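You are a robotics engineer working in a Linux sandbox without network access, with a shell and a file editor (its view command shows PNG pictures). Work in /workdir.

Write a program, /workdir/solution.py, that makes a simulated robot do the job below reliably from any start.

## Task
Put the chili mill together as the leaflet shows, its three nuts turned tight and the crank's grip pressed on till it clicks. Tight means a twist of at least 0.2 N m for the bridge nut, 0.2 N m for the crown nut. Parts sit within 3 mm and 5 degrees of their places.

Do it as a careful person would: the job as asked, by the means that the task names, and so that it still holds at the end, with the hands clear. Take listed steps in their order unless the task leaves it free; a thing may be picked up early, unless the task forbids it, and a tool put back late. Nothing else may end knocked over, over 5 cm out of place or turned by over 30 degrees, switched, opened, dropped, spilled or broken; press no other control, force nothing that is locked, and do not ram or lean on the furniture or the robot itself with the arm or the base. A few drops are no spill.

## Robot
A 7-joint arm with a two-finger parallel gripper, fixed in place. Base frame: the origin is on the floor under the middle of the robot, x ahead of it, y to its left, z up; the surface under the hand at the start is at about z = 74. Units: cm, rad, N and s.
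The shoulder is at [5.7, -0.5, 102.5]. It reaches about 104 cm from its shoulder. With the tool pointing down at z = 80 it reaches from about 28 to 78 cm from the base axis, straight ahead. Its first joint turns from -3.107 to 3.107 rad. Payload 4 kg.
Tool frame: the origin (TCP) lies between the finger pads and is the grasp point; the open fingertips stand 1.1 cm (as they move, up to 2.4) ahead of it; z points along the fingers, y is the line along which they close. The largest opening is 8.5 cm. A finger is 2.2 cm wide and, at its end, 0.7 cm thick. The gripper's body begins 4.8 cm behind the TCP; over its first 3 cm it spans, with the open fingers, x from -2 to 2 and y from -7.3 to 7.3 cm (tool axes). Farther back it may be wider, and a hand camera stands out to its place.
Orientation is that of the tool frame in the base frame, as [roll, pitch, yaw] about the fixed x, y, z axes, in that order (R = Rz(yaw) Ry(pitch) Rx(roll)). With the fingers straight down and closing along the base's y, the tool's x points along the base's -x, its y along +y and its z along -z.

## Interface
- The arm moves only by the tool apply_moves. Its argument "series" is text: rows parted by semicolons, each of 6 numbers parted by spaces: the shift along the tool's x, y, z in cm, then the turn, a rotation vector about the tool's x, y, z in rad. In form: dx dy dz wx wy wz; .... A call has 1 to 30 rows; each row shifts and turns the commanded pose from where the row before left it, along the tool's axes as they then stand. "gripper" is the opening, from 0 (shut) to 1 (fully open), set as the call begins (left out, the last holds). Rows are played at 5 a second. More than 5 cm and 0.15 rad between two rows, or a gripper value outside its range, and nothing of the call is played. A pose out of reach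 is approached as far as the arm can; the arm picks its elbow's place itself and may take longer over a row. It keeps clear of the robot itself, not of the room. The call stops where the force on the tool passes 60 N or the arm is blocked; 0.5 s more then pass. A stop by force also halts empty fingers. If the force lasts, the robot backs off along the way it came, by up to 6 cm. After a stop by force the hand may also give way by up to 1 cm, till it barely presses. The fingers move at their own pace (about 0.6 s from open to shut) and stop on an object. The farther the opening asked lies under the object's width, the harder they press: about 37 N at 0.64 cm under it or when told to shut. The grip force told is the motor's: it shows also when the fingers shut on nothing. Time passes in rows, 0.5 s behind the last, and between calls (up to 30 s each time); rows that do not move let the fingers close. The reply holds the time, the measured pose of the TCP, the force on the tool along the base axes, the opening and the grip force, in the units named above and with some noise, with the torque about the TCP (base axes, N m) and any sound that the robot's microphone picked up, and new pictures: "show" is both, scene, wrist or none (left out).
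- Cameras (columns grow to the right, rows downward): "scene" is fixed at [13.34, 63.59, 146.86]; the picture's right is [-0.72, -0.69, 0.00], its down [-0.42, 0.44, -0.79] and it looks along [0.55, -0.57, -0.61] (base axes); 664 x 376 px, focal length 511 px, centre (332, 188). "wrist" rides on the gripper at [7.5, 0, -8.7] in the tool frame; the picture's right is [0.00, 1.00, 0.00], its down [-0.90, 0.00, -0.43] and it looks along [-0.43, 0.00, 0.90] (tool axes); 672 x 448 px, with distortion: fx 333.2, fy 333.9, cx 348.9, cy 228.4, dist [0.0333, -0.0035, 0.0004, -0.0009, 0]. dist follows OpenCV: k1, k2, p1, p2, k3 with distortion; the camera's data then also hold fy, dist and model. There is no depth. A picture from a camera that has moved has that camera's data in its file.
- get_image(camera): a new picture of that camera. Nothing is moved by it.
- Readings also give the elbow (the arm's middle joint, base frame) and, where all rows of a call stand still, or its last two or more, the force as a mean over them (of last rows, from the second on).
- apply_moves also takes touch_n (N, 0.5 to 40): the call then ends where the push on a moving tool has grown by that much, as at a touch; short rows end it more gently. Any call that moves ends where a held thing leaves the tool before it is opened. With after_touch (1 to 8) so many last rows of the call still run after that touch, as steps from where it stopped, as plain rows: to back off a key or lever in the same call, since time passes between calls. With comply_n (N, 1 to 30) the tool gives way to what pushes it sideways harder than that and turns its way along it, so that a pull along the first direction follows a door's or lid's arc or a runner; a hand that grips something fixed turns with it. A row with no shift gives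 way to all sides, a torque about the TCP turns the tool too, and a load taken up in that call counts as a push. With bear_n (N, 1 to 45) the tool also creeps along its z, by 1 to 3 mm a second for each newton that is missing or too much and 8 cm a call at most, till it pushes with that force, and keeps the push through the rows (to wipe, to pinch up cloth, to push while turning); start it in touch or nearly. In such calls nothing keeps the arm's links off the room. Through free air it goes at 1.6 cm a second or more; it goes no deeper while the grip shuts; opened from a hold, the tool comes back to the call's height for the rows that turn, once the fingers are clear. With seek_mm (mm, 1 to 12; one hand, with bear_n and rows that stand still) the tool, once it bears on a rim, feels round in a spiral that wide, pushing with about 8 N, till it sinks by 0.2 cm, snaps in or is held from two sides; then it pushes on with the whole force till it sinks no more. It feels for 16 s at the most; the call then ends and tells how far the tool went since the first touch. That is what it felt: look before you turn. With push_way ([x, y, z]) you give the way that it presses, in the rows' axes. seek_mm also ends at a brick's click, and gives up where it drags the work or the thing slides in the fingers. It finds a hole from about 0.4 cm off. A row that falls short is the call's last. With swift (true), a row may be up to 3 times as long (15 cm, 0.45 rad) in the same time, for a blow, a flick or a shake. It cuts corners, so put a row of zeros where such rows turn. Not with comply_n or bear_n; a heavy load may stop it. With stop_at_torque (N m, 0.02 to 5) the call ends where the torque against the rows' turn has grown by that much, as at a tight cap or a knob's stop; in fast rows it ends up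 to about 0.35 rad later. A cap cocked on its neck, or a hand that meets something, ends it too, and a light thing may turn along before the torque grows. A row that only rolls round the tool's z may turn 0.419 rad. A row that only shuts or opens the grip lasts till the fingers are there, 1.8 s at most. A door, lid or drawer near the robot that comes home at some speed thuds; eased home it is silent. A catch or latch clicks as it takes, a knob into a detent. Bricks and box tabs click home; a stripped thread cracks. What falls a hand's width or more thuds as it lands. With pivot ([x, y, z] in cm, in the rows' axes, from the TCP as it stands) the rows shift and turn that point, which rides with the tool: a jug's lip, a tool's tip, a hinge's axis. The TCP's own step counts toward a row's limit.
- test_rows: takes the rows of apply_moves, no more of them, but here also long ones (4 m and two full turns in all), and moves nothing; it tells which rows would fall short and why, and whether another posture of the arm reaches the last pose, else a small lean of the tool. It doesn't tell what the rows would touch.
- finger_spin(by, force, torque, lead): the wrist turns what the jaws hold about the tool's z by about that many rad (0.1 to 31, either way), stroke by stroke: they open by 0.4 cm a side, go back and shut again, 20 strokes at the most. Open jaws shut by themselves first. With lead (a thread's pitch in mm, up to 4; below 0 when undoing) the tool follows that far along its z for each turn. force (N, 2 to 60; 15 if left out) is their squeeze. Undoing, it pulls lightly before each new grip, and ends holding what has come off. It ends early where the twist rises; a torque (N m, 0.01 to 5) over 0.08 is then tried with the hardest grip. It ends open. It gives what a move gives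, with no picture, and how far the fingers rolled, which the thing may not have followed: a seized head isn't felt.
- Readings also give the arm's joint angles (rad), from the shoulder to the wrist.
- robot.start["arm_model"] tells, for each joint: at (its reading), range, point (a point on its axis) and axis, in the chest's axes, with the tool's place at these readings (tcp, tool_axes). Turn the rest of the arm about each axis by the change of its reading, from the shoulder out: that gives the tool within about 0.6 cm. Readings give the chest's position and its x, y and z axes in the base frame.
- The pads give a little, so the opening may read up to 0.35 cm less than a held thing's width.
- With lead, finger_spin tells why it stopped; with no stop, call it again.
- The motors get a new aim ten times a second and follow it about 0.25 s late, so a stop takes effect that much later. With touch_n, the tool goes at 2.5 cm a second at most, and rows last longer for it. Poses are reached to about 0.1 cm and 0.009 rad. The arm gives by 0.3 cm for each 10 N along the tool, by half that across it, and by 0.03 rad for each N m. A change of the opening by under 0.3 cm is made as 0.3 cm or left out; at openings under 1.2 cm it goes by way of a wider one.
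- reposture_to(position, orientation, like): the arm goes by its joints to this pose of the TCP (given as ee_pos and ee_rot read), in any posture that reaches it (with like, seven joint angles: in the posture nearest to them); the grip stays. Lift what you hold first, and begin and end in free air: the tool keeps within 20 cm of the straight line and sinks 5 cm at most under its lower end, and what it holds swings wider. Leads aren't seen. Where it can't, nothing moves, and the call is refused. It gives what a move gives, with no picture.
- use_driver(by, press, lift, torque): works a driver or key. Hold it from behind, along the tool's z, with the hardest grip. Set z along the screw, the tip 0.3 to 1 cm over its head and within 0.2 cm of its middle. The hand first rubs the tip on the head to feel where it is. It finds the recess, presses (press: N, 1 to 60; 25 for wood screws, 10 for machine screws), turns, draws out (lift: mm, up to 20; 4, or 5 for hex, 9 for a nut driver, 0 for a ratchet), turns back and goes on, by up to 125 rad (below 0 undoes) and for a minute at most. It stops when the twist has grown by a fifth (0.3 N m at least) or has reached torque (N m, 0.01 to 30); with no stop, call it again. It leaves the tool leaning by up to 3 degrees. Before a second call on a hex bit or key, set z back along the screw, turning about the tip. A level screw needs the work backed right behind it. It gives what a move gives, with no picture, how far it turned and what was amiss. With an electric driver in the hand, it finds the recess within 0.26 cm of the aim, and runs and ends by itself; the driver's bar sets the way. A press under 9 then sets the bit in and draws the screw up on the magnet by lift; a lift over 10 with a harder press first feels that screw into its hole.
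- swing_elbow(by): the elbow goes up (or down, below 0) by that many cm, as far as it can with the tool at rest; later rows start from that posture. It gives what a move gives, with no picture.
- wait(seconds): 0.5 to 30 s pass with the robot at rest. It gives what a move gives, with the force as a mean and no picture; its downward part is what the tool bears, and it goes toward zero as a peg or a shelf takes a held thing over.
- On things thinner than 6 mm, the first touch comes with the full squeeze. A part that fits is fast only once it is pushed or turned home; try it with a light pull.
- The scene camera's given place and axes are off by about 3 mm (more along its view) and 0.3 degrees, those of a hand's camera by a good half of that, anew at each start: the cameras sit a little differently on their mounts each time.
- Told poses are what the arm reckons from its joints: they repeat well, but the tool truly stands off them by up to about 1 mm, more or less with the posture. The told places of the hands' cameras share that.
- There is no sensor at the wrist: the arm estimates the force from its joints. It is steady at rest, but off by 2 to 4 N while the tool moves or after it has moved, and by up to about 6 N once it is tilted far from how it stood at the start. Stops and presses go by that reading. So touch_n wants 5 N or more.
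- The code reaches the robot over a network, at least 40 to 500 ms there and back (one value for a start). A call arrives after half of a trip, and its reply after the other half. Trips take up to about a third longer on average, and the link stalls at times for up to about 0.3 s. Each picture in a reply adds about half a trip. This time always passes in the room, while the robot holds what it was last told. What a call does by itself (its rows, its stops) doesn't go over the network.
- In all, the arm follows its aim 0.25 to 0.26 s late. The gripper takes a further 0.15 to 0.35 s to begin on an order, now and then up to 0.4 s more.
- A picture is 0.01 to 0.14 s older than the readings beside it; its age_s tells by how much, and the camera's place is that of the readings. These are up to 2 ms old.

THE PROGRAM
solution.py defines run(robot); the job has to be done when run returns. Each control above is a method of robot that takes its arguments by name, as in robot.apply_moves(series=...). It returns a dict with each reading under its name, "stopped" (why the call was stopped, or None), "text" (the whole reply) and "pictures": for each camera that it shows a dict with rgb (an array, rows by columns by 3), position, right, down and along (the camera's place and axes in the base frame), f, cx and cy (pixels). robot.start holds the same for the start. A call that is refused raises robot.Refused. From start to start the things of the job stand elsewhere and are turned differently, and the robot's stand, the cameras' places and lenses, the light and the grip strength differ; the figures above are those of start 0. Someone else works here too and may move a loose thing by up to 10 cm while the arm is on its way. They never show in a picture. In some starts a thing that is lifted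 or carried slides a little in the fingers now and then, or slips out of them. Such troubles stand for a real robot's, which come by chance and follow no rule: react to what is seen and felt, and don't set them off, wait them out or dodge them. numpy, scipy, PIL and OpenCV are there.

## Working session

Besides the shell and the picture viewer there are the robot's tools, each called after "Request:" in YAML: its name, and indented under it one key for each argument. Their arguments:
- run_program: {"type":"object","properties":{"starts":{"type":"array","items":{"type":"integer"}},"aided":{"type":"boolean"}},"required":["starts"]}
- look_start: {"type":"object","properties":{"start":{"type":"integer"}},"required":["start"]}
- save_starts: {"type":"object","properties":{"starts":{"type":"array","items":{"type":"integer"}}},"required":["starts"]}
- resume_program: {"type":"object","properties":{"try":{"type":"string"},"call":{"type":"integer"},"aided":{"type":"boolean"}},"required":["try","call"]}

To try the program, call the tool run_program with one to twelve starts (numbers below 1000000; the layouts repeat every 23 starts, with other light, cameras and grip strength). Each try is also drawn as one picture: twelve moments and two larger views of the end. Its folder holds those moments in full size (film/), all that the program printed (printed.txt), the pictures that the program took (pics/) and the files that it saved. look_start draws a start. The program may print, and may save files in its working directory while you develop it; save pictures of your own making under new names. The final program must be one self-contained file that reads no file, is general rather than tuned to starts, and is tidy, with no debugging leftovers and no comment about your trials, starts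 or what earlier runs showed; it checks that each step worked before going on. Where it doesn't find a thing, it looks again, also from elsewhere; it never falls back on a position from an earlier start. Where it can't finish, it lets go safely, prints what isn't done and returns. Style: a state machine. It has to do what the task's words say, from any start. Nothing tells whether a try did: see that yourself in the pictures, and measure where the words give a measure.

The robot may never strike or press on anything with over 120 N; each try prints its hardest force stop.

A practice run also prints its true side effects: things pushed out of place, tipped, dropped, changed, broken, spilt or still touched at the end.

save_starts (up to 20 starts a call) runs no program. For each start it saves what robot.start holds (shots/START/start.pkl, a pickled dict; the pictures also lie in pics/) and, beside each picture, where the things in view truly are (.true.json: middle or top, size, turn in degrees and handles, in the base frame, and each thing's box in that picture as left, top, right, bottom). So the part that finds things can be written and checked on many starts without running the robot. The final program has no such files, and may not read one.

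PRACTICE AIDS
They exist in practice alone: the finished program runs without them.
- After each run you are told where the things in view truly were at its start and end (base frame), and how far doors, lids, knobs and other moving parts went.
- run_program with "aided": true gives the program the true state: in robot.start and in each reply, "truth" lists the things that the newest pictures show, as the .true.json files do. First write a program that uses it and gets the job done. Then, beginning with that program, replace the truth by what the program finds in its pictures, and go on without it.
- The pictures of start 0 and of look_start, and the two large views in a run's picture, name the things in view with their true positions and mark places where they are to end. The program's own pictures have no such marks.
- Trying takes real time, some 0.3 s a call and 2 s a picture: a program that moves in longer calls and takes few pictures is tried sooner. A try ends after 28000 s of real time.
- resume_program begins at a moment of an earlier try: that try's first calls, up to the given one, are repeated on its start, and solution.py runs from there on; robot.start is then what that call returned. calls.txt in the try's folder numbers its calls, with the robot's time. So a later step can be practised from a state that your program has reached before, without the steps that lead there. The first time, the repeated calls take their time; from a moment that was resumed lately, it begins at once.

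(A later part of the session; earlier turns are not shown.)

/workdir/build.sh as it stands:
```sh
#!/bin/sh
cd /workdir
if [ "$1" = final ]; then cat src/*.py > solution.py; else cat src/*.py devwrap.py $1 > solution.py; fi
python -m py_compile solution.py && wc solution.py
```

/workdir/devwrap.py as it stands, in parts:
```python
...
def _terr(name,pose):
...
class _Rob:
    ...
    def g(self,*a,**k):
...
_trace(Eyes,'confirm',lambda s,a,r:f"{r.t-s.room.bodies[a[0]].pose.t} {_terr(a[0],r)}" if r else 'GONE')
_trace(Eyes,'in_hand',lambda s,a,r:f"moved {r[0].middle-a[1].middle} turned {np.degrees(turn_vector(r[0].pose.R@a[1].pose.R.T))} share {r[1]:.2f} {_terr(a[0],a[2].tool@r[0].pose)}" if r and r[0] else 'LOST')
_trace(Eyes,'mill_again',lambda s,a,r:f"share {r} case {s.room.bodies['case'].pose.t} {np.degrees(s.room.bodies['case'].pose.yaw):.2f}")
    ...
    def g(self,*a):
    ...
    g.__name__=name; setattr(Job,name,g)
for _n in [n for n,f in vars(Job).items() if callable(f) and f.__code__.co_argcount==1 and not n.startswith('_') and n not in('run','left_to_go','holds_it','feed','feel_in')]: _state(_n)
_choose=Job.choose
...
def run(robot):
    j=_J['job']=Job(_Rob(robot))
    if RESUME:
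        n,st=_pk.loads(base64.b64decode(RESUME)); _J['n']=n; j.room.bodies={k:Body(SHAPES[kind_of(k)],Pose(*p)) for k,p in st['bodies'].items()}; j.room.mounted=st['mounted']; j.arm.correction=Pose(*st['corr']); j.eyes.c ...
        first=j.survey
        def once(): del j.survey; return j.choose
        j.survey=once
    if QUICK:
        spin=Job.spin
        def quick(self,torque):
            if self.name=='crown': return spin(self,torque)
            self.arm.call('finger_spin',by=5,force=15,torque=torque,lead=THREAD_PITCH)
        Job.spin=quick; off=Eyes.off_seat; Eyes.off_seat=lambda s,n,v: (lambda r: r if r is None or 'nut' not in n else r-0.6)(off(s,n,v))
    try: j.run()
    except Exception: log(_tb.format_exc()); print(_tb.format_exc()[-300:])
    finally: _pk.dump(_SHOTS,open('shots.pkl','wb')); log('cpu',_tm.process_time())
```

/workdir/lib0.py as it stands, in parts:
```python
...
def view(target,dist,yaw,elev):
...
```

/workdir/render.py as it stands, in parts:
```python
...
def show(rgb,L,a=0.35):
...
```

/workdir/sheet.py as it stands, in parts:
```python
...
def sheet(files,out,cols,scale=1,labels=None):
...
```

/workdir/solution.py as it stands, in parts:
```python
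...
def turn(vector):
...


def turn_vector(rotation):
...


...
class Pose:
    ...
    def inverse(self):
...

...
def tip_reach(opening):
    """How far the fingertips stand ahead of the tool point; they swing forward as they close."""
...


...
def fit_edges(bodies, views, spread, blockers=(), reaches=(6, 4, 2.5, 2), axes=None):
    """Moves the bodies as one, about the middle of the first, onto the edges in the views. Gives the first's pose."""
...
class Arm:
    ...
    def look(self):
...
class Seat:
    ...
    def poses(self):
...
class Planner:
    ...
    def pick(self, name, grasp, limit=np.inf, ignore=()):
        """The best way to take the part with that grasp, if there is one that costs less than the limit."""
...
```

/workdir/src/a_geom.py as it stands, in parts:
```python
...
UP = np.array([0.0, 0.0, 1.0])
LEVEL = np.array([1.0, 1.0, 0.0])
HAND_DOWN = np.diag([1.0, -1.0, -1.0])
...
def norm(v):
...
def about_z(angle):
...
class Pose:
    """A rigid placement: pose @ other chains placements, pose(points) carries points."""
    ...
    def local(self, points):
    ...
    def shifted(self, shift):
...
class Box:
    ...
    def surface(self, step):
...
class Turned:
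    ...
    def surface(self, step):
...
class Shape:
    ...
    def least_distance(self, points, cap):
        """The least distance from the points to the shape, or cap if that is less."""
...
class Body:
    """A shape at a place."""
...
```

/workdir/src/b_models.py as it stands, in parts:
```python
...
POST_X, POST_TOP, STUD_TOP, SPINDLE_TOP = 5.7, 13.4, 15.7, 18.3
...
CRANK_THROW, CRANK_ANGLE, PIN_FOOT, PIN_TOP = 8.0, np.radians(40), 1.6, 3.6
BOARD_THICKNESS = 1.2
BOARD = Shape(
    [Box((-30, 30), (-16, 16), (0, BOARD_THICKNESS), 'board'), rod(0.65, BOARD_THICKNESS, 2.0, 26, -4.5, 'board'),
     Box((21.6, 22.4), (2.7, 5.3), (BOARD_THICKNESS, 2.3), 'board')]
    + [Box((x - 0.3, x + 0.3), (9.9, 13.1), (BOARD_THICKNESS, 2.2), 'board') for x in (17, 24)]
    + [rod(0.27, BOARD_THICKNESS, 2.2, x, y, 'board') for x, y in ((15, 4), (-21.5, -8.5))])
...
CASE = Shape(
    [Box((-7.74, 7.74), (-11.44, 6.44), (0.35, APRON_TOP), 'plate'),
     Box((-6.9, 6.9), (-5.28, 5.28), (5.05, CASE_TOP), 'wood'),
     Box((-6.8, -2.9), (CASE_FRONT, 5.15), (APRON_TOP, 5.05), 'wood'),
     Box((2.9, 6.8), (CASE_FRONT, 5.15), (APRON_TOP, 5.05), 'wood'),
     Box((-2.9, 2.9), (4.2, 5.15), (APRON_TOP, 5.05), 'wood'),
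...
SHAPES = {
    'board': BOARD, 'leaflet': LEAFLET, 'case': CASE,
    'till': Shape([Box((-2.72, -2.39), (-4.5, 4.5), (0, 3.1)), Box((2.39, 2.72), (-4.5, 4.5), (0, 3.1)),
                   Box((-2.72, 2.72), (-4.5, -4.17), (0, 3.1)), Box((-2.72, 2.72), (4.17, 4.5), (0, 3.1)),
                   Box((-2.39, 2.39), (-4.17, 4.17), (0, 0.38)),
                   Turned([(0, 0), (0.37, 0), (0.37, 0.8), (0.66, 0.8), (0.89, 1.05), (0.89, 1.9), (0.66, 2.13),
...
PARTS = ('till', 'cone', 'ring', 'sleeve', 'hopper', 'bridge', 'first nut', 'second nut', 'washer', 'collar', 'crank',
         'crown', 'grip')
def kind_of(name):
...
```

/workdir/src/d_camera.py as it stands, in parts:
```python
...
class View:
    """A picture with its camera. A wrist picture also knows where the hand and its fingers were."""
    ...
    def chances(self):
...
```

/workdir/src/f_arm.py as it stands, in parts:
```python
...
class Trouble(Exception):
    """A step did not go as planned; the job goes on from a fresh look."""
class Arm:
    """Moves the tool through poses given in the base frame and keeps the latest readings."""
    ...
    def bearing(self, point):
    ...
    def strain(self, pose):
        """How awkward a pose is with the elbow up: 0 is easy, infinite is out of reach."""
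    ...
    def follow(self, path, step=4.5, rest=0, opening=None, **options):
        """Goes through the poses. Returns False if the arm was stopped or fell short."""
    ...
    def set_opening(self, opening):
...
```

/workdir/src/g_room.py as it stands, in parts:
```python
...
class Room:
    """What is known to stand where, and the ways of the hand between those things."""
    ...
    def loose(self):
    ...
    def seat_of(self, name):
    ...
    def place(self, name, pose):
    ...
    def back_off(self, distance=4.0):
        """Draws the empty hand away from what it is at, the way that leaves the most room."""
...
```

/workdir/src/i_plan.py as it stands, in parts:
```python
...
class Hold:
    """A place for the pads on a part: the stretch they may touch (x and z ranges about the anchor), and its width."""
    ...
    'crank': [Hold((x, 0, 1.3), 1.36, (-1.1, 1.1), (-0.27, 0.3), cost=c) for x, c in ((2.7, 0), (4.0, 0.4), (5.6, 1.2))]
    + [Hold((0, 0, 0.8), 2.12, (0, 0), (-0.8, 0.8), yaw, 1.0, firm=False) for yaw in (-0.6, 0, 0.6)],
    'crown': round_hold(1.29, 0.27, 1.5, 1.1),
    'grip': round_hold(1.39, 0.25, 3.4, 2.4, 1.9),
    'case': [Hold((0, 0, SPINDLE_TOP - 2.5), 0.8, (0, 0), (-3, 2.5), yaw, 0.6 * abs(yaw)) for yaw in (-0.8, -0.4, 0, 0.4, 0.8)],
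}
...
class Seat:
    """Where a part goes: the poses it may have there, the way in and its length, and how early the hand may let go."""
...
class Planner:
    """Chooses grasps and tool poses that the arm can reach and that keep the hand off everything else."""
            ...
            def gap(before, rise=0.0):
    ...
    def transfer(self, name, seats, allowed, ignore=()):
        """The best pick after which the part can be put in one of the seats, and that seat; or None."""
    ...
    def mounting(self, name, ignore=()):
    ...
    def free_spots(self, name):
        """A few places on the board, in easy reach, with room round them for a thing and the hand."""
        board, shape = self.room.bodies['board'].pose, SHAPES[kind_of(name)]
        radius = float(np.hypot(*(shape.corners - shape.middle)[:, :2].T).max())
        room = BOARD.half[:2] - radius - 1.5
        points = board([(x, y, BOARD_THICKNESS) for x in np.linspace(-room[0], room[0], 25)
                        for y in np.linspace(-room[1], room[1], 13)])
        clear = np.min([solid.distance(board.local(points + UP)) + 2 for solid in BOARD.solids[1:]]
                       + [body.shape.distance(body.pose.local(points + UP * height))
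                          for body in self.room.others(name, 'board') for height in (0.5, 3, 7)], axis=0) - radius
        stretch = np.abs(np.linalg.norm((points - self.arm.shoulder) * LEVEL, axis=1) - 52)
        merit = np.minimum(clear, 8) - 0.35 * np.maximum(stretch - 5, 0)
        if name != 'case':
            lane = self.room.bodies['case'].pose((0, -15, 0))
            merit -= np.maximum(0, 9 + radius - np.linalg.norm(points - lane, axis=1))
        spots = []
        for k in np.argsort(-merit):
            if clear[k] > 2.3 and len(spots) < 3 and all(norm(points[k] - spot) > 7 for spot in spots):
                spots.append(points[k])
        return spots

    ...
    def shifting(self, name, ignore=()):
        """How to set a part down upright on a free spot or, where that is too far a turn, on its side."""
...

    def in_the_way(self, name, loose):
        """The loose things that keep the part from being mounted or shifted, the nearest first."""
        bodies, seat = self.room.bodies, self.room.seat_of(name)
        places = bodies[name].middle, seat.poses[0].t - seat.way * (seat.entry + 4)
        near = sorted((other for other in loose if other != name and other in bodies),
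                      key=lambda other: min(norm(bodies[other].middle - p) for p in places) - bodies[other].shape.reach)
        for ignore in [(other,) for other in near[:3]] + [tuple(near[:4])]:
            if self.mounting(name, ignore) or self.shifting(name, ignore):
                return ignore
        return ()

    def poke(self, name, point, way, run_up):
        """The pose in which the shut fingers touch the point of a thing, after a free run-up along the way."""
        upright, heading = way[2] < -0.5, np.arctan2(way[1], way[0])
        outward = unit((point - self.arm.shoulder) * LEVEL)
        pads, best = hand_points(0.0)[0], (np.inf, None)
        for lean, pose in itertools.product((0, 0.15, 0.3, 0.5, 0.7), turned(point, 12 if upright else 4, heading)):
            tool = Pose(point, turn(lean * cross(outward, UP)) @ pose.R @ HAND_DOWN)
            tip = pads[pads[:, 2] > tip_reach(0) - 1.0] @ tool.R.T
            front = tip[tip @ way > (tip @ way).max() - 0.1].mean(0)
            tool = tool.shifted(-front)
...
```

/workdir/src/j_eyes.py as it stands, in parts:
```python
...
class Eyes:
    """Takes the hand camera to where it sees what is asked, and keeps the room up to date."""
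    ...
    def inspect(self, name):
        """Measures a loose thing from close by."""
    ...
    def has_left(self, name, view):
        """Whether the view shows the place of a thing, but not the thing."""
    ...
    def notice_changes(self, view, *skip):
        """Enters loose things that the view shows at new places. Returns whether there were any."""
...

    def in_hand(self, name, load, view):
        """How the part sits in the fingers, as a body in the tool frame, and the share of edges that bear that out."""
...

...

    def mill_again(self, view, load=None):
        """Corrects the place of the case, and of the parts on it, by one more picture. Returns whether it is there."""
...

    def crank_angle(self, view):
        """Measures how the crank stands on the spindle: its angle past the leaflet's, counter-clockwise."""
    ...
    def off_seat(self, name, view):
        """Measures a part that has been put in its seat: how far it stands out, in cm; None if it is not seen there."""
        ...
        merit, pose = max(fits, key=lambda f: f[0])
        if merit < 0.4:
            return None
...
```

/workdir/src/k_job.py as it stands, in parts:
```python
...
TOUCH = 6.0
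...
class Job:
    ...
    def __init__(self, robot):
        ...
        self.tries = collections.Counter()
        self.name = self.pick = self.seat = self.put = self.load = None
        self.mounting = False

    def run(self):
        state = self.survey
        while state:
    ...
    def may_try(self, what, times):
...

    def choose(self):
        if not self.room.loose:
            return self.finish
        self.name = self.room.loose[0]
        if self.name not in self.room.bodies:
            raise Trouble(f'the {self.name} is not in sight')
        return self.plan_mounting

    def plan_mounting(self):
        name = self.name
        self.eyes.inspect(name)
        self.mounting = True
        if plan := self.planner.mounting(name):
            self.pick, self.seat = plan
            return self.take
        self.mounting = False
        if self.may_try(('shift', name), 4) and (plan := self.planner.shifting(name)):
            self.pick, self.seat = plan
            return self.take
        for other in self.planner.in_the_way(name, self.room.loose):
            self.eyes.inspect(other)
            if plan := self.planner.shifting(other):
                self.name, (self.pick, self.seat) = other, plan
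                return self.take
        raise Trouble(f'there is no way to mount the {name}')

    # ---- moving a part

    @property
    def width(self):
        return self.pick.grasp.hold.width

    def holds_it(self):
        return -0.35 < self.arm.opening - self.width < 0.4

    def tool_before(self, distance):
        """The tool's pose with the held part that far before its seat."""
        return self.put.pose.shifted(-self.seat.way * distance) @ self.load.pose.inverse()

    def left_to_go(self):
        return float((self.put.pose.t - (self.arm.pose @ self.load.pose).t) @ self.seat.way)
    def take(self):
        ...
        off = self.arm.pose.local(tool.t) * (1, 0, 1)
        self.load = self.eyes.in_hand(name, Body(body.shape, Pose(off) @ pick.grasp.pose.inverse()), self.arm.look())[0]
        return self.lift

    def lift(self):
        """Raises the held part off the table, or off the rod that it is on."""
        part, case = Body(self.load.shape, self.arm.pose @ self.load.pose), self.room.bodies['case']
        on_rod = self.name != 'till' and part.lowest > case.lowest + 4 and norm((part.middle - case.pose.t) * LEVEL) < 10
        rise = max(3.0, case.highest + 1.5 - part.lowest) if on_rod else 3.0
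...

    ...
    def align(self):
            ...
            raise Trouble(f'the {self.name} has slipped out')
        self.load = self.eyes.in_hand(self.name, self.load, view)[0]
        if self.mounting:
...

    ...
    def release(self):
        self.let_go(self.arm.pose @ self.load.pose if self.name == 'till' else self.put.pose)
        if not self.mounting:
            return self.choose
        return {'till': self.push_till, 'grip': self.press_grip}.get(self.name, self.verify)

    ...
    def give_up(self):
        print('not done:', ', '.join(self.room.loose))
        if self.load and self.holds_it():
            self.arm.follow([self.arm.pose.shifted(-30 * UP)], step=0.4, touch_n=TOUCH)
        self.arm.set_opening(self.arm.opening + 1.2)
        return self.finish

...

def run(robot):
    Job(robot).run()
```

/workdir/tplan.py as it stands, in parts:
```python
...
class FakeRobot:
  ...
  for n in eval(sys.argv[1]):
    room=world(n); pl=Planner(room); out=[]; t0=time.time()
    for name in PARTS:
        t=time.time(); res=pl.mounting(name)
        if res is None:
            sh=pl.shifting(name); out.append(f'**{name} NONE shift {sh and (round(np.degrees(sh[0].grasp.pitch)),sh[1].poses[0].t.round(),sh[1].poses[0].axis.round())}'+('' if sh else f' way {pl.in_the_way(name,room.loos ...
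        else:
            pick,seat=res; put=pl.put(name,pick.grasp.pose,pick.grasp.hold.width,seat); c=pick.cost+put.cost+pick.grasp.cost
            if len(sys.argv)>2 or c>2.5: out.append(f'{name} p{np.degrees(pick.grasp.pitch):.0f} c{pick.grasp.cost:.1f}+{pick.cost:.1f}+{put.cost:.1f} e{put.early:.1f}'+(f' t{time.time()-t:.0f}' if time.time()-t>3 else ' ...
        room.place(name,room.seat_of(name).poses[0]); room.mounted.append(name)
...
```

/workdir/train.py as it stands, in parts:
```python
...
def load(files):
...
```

View /workdir/v/a.png

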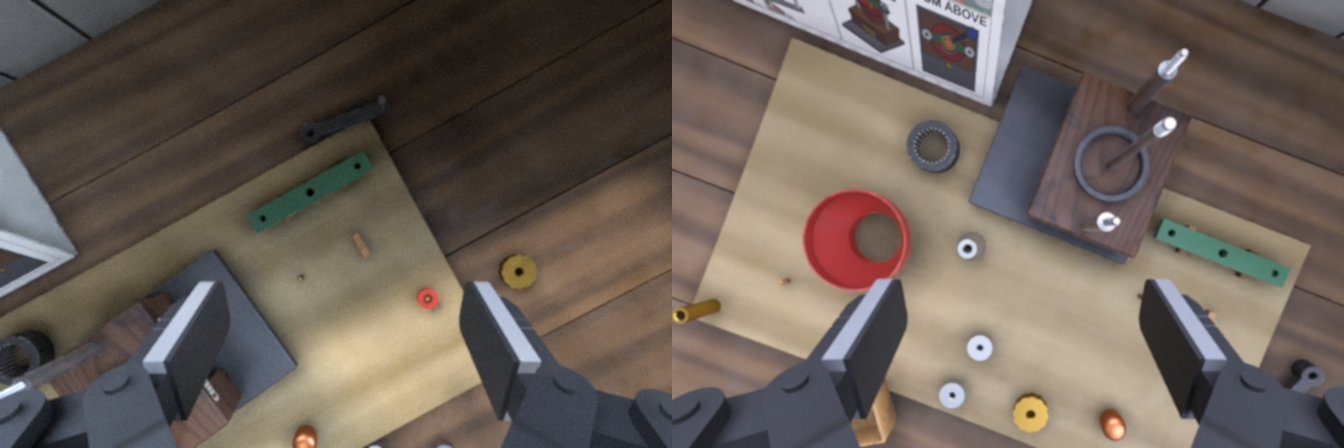

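```bash
cd /workdir; export OPENBLAS_NUM_THREADS=1; python - <<'E'
p='src/i_plan.py'; s=open(p).read()
s=s.replace("for yaw in (-0.6, 0, 0.6)],","for yaw in (-0.6, 0, 0.6)]\n    + [Hold((CRANK_THROW, 0, 2.9), 0.66, (0, 0), (-1.2, 0.7), yaw, 1.2, firm=False) for yaw in np.arange(6) * np.pi / 6],")
s=s.replace("'case': [Hold((0, 0, SPINDLE_TOP - 2.5), 0.8, (0, 0), (-3, 2.5), yaw, 0.6 * abs(yaw)) for yaw in (-0.8, -0.4, 0, 0.4, 0.8)],",
"'case': [Hold((0, 0, SPINDLE_TOP - 2.2), 0.8, (0, 0), (-2, 2.2), yaw, abs(yaw)) for yaw in np.arange(-3, 5) * np.pi / 8],")
a=s.index("    def in_the_way"); b=s.index("    def poke")
s=s[:a]+'''    def in_the_way(self, name, plan):
        """The loose things without which plan(name) would find a way, the nearest first."""
        bodies, seat = self.room.bodies, self.room.seat_of(name)
        places = bodies[name].middle, seat.poses[0].t - seat.way * (seat.entry + 4)
        near = sorted((other for other in self.room.loose if other != name and other in bodies),
                      key=lambda other: min(norm(bodies[other].middle - p) for p in places) - bodies[other].shape.reach)
        if not plan(name, near):
            return []
        return next((ignore for ignore in [[other] for other in near[:4]] if plan(name, ignore)), near)

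    def reaches_nuts(self, case, spare=0.0):
        """Whether the plumb tool gets over all three nuts of a case that stands there."""
        points = case([(-POST_X, 0, 20.3), (POST_X, 0, 20.3), (0, 0, 23.0)])
        tools = [Pose(point, about_z(self.arm.bearing(point)) @ HAND_DOWN) for point in points]
        return all(np.isfinite(self.arm.strain(tool.shifted(side * spare * tool.R[:, 0]))) for tool in tools for side in (1, -1))

    def nearer_place(self):
        """The closest place on the board where the whole case is in reach, and the loose things that stand there."""
        case, board = self.room.bodies['case'].pose, self.room.bodies['board'].pose
        outline = CASE.solids[0].corners * LEVEL
        ground = Box((-8.2, 8.2), (-11.9, 6.9), (0.5, 6)).surface(1.0)
        lane = Box((-3, 3), (-17, -12), (1.6, 12)).surface(1.0)
        best = (np.inf, None, None)
        for x, y, angle in itertools.product(np.arange(-18, 19, 1.5), np.arange(-18, 19, 1.5), (0, 0.22, -0.22, 0.45, -0.45)):
            pose = Pose((case.t[0] + x, case.t[1] + y, board.t[2] + BOARD_THICKNESS - 0.08), about_z(case.yaw + angle))
            cost = np.hypot(x, y) + 4 * abs(angle)
            if cost >= best[0] or (np.abs(board.local(pose(outline)))[:, :2] > BOARD.half[:2]).any():
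                continue
            if self.reaches_nuts(pose, 2.0) and self.room.gap(np.r_[ground, lane], pose, ('case', *PARTS)) > 0.25:
                there = [name for name in self.room.loose if name in self.room.bodies
                         and self.room.bodies[name].shape.least_distance(self.room.bodies[name].pose.local(pose(ground)), 1) < 0.9]
                best = min(best, (cost + 3 * len(there), pose, there), key=lambda b: b[0])
        if best[1] is None:
            raise Trouble('there is no place for the case in reach')
        return best[1:]

'''+s[b:]
s=s.replace('''        if name != 'case':
            lane = self.room.bodies['case'].pose((0, -15, 0))
            merit -= np.maximum(0, 9 + radius - np.linalg.norm(points - lane, axis=1))
''','''        if 'till' in self.room.loose and 'case' in self.room.bodies:
            merit -= np.maximum(0, 7 + radius - np.linalg.norm(points - self.room.bodies['case'].pose((0, -15, 0)), axis=1))
''')
open(p,'w').write(s)
p='src/k_job.py'; s=open(p).read()
a=s.index("    def choose(self)"); b=s.index("    # ---- moving a part")
s=s[:a]+'''    def choose(self):
        if not self.room.loose:
            return self.finish
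        if not self.room.mounted and not self.planner.reaches_nuts(self.room.bodies['case'].pose):
            return self.plan_case_move
        self.name = self.room.loose[0]
        if self.name not in self.room.bodies:
            raise Trouble(f'the {self.name} is not in sight')
        return self.plan_mounting

    def begin(self, name, plan, mounting=False):
        """Takes up a plan for moving a thing, if there is one."""
        if plan:
            self.name, (self.pick, self.seat), self.mounting = name, plan, mounting
        return bool(plan)

    def begin_clearing(self, names):
        """Takes up a plan for moving one of these things out of the way."""
        for name in names[:3]:
            self.eyes.inspect(name)
            if self.may_try(('shift', name), 4) and self.begin(name, self.planner.shifting(name)):
                return True
        return False

    def plan_mounting(self):
        name, planner = self.name, self.planner
        self.eyes.inspect(name)
        if (self.begin(name, planner.mounting(name), mounting=True)
                or self.begin_clearing(planner.in_the_way(name, planner.mounting))
                or self.may_try(('shift', name), 5) and self.begin(name, planner.shifting(name))
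                or self.begin_clearing(planner.in_the_way(name, planner.shifting))):
            return self.take
        raise Trouble(f'there is no way to mount the {name}')

    def plan_case_move(self):
        """Brings a case that stands out of reach nearer, after clearing its new place."""
        pose, there = self.planner.nearer_place()
        if there:
            self.room.place('moved case', pose)
            try:
                found = self.begin_clearing(there)
            finally:
                del self.room.bodies['moved case']
        else:
            found = self.begin('case', self.planner.transfer('case', [Seat([pose])], lambda g: abs(g.pitch) < 0.6))
        if not found:
            raise Trouble('the case cannot be brought in reach')
        return self.take

'''+s[b:]
s=s.replace('''        part, case = Body(self.load.shape, self.arm.pose @ self.load.pose), self.room.bodies['case']
''','''        part = Body(self.load.shape, self.arm.pose @ self.load.pose)
        case = self.room.bodies.get('case', part)
''')
s=s.replace('''        if not self.mounting:
            return self.choose
''','''        if not self.mounting:
            return self.locate_case if self.name == 'case' else self.choose
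''')
s=s.replace('''        self.load = None
        self.arm.set_opening(self.arm.opening + 1.2)
        self.room.back_off()
        return self.survey
''','''        self.empty_hand()
        self.room.back_off()
        return self.survey

    def empty_hand(self):
        """Lowers what the hand still holds till it rests on something, and opens."""
        if self.load and self.holds_it():
            self.arm.follow([self.arm.pose.shifted(-30 * UP)], step=0.3, touch_n=TOUCH)
        self.load = None
        self.arm.set_opening(self.arm.opening + 1.2)
''').replace('''        if self.load and self.holds_it():
            self.arm.follow([self.arm.pose.shifted(-30 * UP)], step=0.4, touch_n=TOUCH)
        self.arm.set_opening(self.arm.opening + 1.2)
        return self.finish''','''        self.empty_hand()
        return self.finish''')
open(p,'w').write(s)
p='tplan.py'; s=open(p).read()
s=s.replace("+('' if sh else f' way {pl.in_the_way(name,room.loose)}'))","+f' way {pl.in_the_way(name,pl.mounting)}')")
s=s.replace("t0=time.time()\n","""t0=time.time()
    while not pl.reaches_nuts(room.bodies['case'].pose):
        pose,there=pl.nearer_place(); print('case to',pose.t,np.degrees(pose.yaw),there,time.time()-t0)
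        if there:
            room.place('moved case',pose); r=pl.shifting(there[0]); del room.bodies['moved case']; room.place(there[0],r[1].poses[0]); print(r[1].poses[0].t)
        else:
            r=pl.transfer('case',[Seat([pose])],lambda g:abs(g.pitch)<0.6); print(r[0].grasp.pitch,r[0].grasp.hold.cost,r[0].grasp.pose.t,time.time()-t0); room.place('case',pose)
""",1)
open(p,'w').write(s)
E
(python tplan.py "[3,6,12]" > tp_a.log 2>&1 &); python tplan.py "[5,13,8]" 2>&1 | tail -12; sleep 5; cat tp_a.log
```

```text
case to [63.992 19.075 75.12 ] 179.67016601687453 ['cone'] 1.0048797130584717
[58.05   6.267 75.2  ]
case to [63.992 19.075 75.12 ] 179.67016601687453 [] 1.910841941833496
0.2792526803190927 0.0 [ 0.476  0.    17.762] 5.594297647476196
5 23s **till NONE shift None way ['hopper']
13 18s **till NONE shift None way ['crown']; grip p70 c1.2+2.5+1.2 e0.0
8 14s bridge p32 c0.6+1.7+0.4 e0.0; **second nut NONE shift (-48, array([ 48., -25.,  75.]), array([0., 0., 1.])) way []; **crown NONE shift (16, array([ 40., -33.,  75.]), array([0., 0., 1.])) way []
3 20s **crank NONE shift (24, array([59., 13., 75.]), array([0., 0., 1.])) way []; grip p56 c1.1+0.8+0.8 e0.0
6 18s **till NONE shift (0, array([69., 12., 75.]), array([0., 0., 1.])) way ['second nut']; grip p-56 c0.9+1.0+2.3 e0.0
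12 19s **till NONE shift (0, array([57.,  2., 75.]), array([0., 0., 1.])) way ['sleeve']; **crown NONE shift (145, array([ 50., -34.,  76.]), array([1., 0., 0.])) way []
```

```bash
cd /workdir; export OPENBLAS_NUM_THREADS=1; python -m pyflakes --version 2>&1 | head -1; cat > shots.py <<'E'
"rebuilds the program's state at a saved picture"
from tplan import *
TN={'till':'spice till','cone':'cone burr','ring':'ring burr','sleeve':'spacer sleeve','hopper':'mill hopper','bridge':'mill bridge','nut':'bridge nut','washer':'thrust washer','collar':'setting collar','crank':'mill crank','crown':'crown nut','grip':'crank grip','case':'mill case','board':'mill board','leaflet':'leaflet'}
def shots(run): return pickle.load(open(f'runs/{run}/shots.pkl','rb'))
def view_of(s):
    p=dict(s['pic']); p['rgb']=cv2.imdecode(p['rgb'],-1)
    return View(p,s['opening'],Pose(*s['corr']) if s['opening'] is not None else None)
_arm=Arm(FakeRobot(0))
def state(s):
    room=Room(_arm); room.mounted=list(s['mounted']); _arm.opening=s['opening']
    for k,p in s['bodies'].items(): room.place(k,Pose(*p))
    load=Body(SHAPES[kind_of(s['name'])],Pose(*s['load'])) if s['load'] else None
    v=view_of(s)
    if v.tool: _arm.pose=v.tool
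    return room,Eyes(room),v,load
def tru(s,name,near):
    ts=[t for t in s['truth'] if t['name']==TN[kind_of(name)]]
    return min(ts,key=lambda t:norm(np.array(t['centre'])-near)) if ts else None
def labels_im(v): return show(v.rgb,np.kron(v.chances.argmax(-1),np.ones((2,2),int)))
E
cat > t4.py <<'E'
from shots import *
ims=[]
for run in ('013_start9','014_start9'):
  for s in shots(run):
    if s['opening'] is None or s['tag']=='survey': continue
    room,eyes,v,load=state(s); name=s['name']; t=time.time()
    if s['tag']=='back_off':
        print(s['n'],name,'off',eyes.off_seat(name,v),'mill',eyes.mill_again(v), np.degrees(eyes.crank_angle(v)).round(1) if name in('crank','crown','grip') else '')
        if name in('ring','hopper','washer','grip'): ims.append(labels_im(v))
    if s['tag']=='align':
        l,sh=eyes.in_hand(name,load,v); 
        if norm(l.middle-load.middle)>0.1: print(s['n'],name,'hand',l.middle-load.middle,round(sh,2))
    if s['tag']=='locate' and (eyes.has_left(name,v) or eyes.notice_changes(v,name)): print(s['n'],'CHANGE')
pl=Planner(room); seat=room.seat_of('till'); t=time.time()
print(pl.poke('grip',room.bodies['grip'].pose((0,0,3.97)),-UP,3).t, pl.poke('till',seat.poses[0]((0,-6.63,1.57)),seat.way,6.2).t,time.time()-t)
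sheet(ims,'v/a.png',2,0.9)
E
python t4.py
```

```text
python3.13: No module named pyflakes
38 till off 2.3358799141928985 mill True 
63 cone off 0.1663068674423644 mill True 
83 ring off 0.06886209202475634 mill True 
102 sleeve off 0.02551823850103801 mill True 
121 hopper off 0.1338939659492236 mill True 
134 bridge hand [ 0.017  0.008 -0.193] 0.71
140 bridge off 0.04719604596241624 mill True 
165 first nut off 0.1255572177065712 mill True 
190 second nut off 0.07070541762374272 mill True 
209 washer off -0.0023597810416463544 mill True 
227 collar off 0.03449068519655314 mill True 
239 crank hand [ 0.122  0.021 -0.504] 0.56
246 crank off 0.23004292990433156 mill True 1.2
258 crown hand [ 0.058  0.001 -0.149] 0.59
269 crown off 0.16224294622865107 mill True -6.2
287 grip off 0.198826659185516 mill True -5.2
[70.616 -6.764 98.921] [55.664 -0.751 79.985] 0.36643266677856445
```

View /workdir/v/a.png

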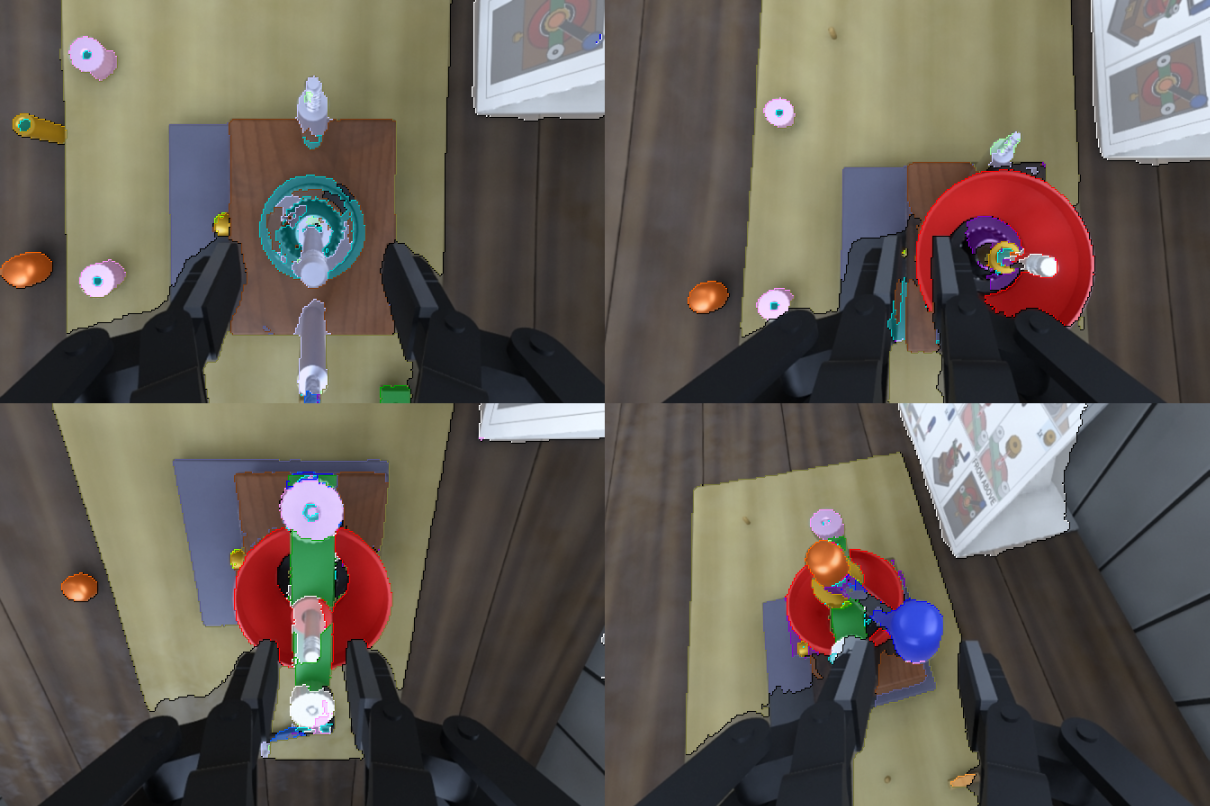

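```bash
cd /workdir; python - <<'E'
p='src/j_eyes.py'; s=open(p).read()
a=s.index("    def in_hand(self"); b=s.index("    def mill_again")
s=s[:a]+'''    def in_hand(self, load, view, before=None):
        """How a part sits in the fingers, as a body in the tool frame, and the share of edges that bear that out.

        before is that share at the last look, if there was one since the grasp.
        """
        def fit(start, play, reaches):
            pose, share = fit_edges([Body(load.shape, view.tool @ start)], [view], play, (), reaches, view.tool.R)
            return Body(load.shape, view.tool.inverse() @ pose), share

        firm, share = fit(load.pose, [0.15, 0.03, 0.01, 0.003, 0.003, 0.003], (5, 3, 2))
        if share > 0.25 if before is None else share > before - 0.15 and norm(firm.middle - load.middle) < 0.1:
            return firm, share
        pads = Pose(UP * (tip_reach(self.arm.opening) - 0.7))
        starts = [pads @ Pose((x, 0, z), turn([0, pitch, 0])) @ pads.inverse() @ load.pose
                  for x, z, pitch in ((0, 0, 0), (0, 0.4, 0), (0, 0.9, 0), (0.5, 0, 0), (0, 0, 0.2), (0, 0, -0.2))]
        slid = max((fit(start, [0.3, 0.03, 0.3, 0.01, 0.15, 0.01], (8, 5, 3, 2, 2)) for start in starts), key=lambda f: f[1])
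        return slid if slid[1] > share + 0.05 else (firm, share)

'''+s[b:]
s=s.replace("if merit < 0.4:","if merit < 0.3:")
open(p,'w').write(s)
p='src/k_job.py'; s=open(p).read()
s=s.replace("self.load = self.eyes.in_hand(name, Body(body.shape, Pose(off) @ pick.grasp.pose.inverse()), self.arm.look())[0]","self.load, self.share = self.eyes.in_hand(Body(body.shape, Pose(off) @ pick.grasp.pose.inverse()), self.arm.look())")
s=s.replace("self.load = self.eyes.in_hand(self.name, self.load, view)[0]","self.load, self.share = self.eyes.in_hand(self.load, view, self.share)")
s=s.replace("self.put = self.load = None","self.put = self.load = self.share = None")
open(p,'w').write(s)
p='devwrap.py'; s=open(p).read()
s=s.replace("""{r[0].middle-a[1].middle} turned {np.degrees(turn_vector(r[0].pose.R@a[1].pose.R.T))} share {r[1]:.2f} {_terr(a[0],a[2].tool@r[0].pose)}""","""{r[0].middle-a[0].middle} turned {np.degrees(turn_vector(r[0].pose.R@a[0].pose.R.T))[1]:.1f} share {r[1]:.2f} {_terr(_J['job'].name,a[1].tool@r[0].pose)}""")
s=s.replace("'feed','feel_in')","'feed','feel_in','empty_hand')")
s=s.replace("print(_tb.format_exc()[-300:])","print('CRASH')")
s=s.replace("def run(robot):\n    j=","def print(*a,**k):\n    import builtins; builtins.print(*a,**(k or dict(file=_LOG,flush=True)))\ndef run(robot):\n    j=")
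open(p,'w').write(s)
E
cat > names.py <<'E'
"undefined names and unused definitions in the build"
import ast,builtins,sys,re
src=open('solution.py').read(); tree=ast.parse(src); defined=set(dir(builtins))
for n in ast.walk(tree):
    if isinstance(n,(ast.FunctionDef,ast.ClassDef)): defined.add(n.name)
    if isinstance(n,ast.arg): defined.add(n.arg)
    if isinstance(n,ast.Name) and isinstance(n.ctx,ast.Store): defined.add(n.id)
    if isinstance(n,ast.alias): defined.add(n.asname or n.name)
    if isinstance(n,ast.ExceptHandler) and n.name: defined.add(n.name)
print('undefined',{n.id for n in ast.walk(tree) if isinstance(n,ast.Name)}-defined)
attrs={n.name for n in ast.walk(tree) if isinstance(n,ast.FunctionDef)}|{n.attr for n in ast.walk(tree) if isinstance(n,ast.Attribute) and isinstance(n.ctx,ast.Store)}
own=('self','room','arm','eyes','planner','finder','seat','put','pick','load','hold','grasp','view','body')
print('no attr',{n.attr for n in ast.walk(tree) if isinstance(n,ast.Attribute) and (getattr(n.value,'id',None) in own or getattr(n.value,'attr',None) in own)}-attrs)
used={n.id for n in ast.walk(tree) if isinstance(n,ast.Name) and isinstance(n.ctx,ast.Load)}|{n.attr for n in ast.walk(tree) if isinstance(n,ast.Attribute) and isinstance(n.ctx,ast.Load)}
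top={t.id for n in tree.body if isinstance(n,ast.Assign) for t in ast.walk(n) if isinstance(t,ast.Name) and isinstance(t.ctx,ast.Store)}
print('unused',{a for a in attrs|top if a not in used and not a.startswith('__')})
E
./build.sh final; python names.py; echo "QUICK=True" > _quick.py; ./build.sh _quick.py
```

```text
  2981  12976 216269 solution.py
undefined set()
no attr {'CELL', 'SIGHT'}
unused {'BLIND_BORE'}
  3063  13389 222095 solution.py
```

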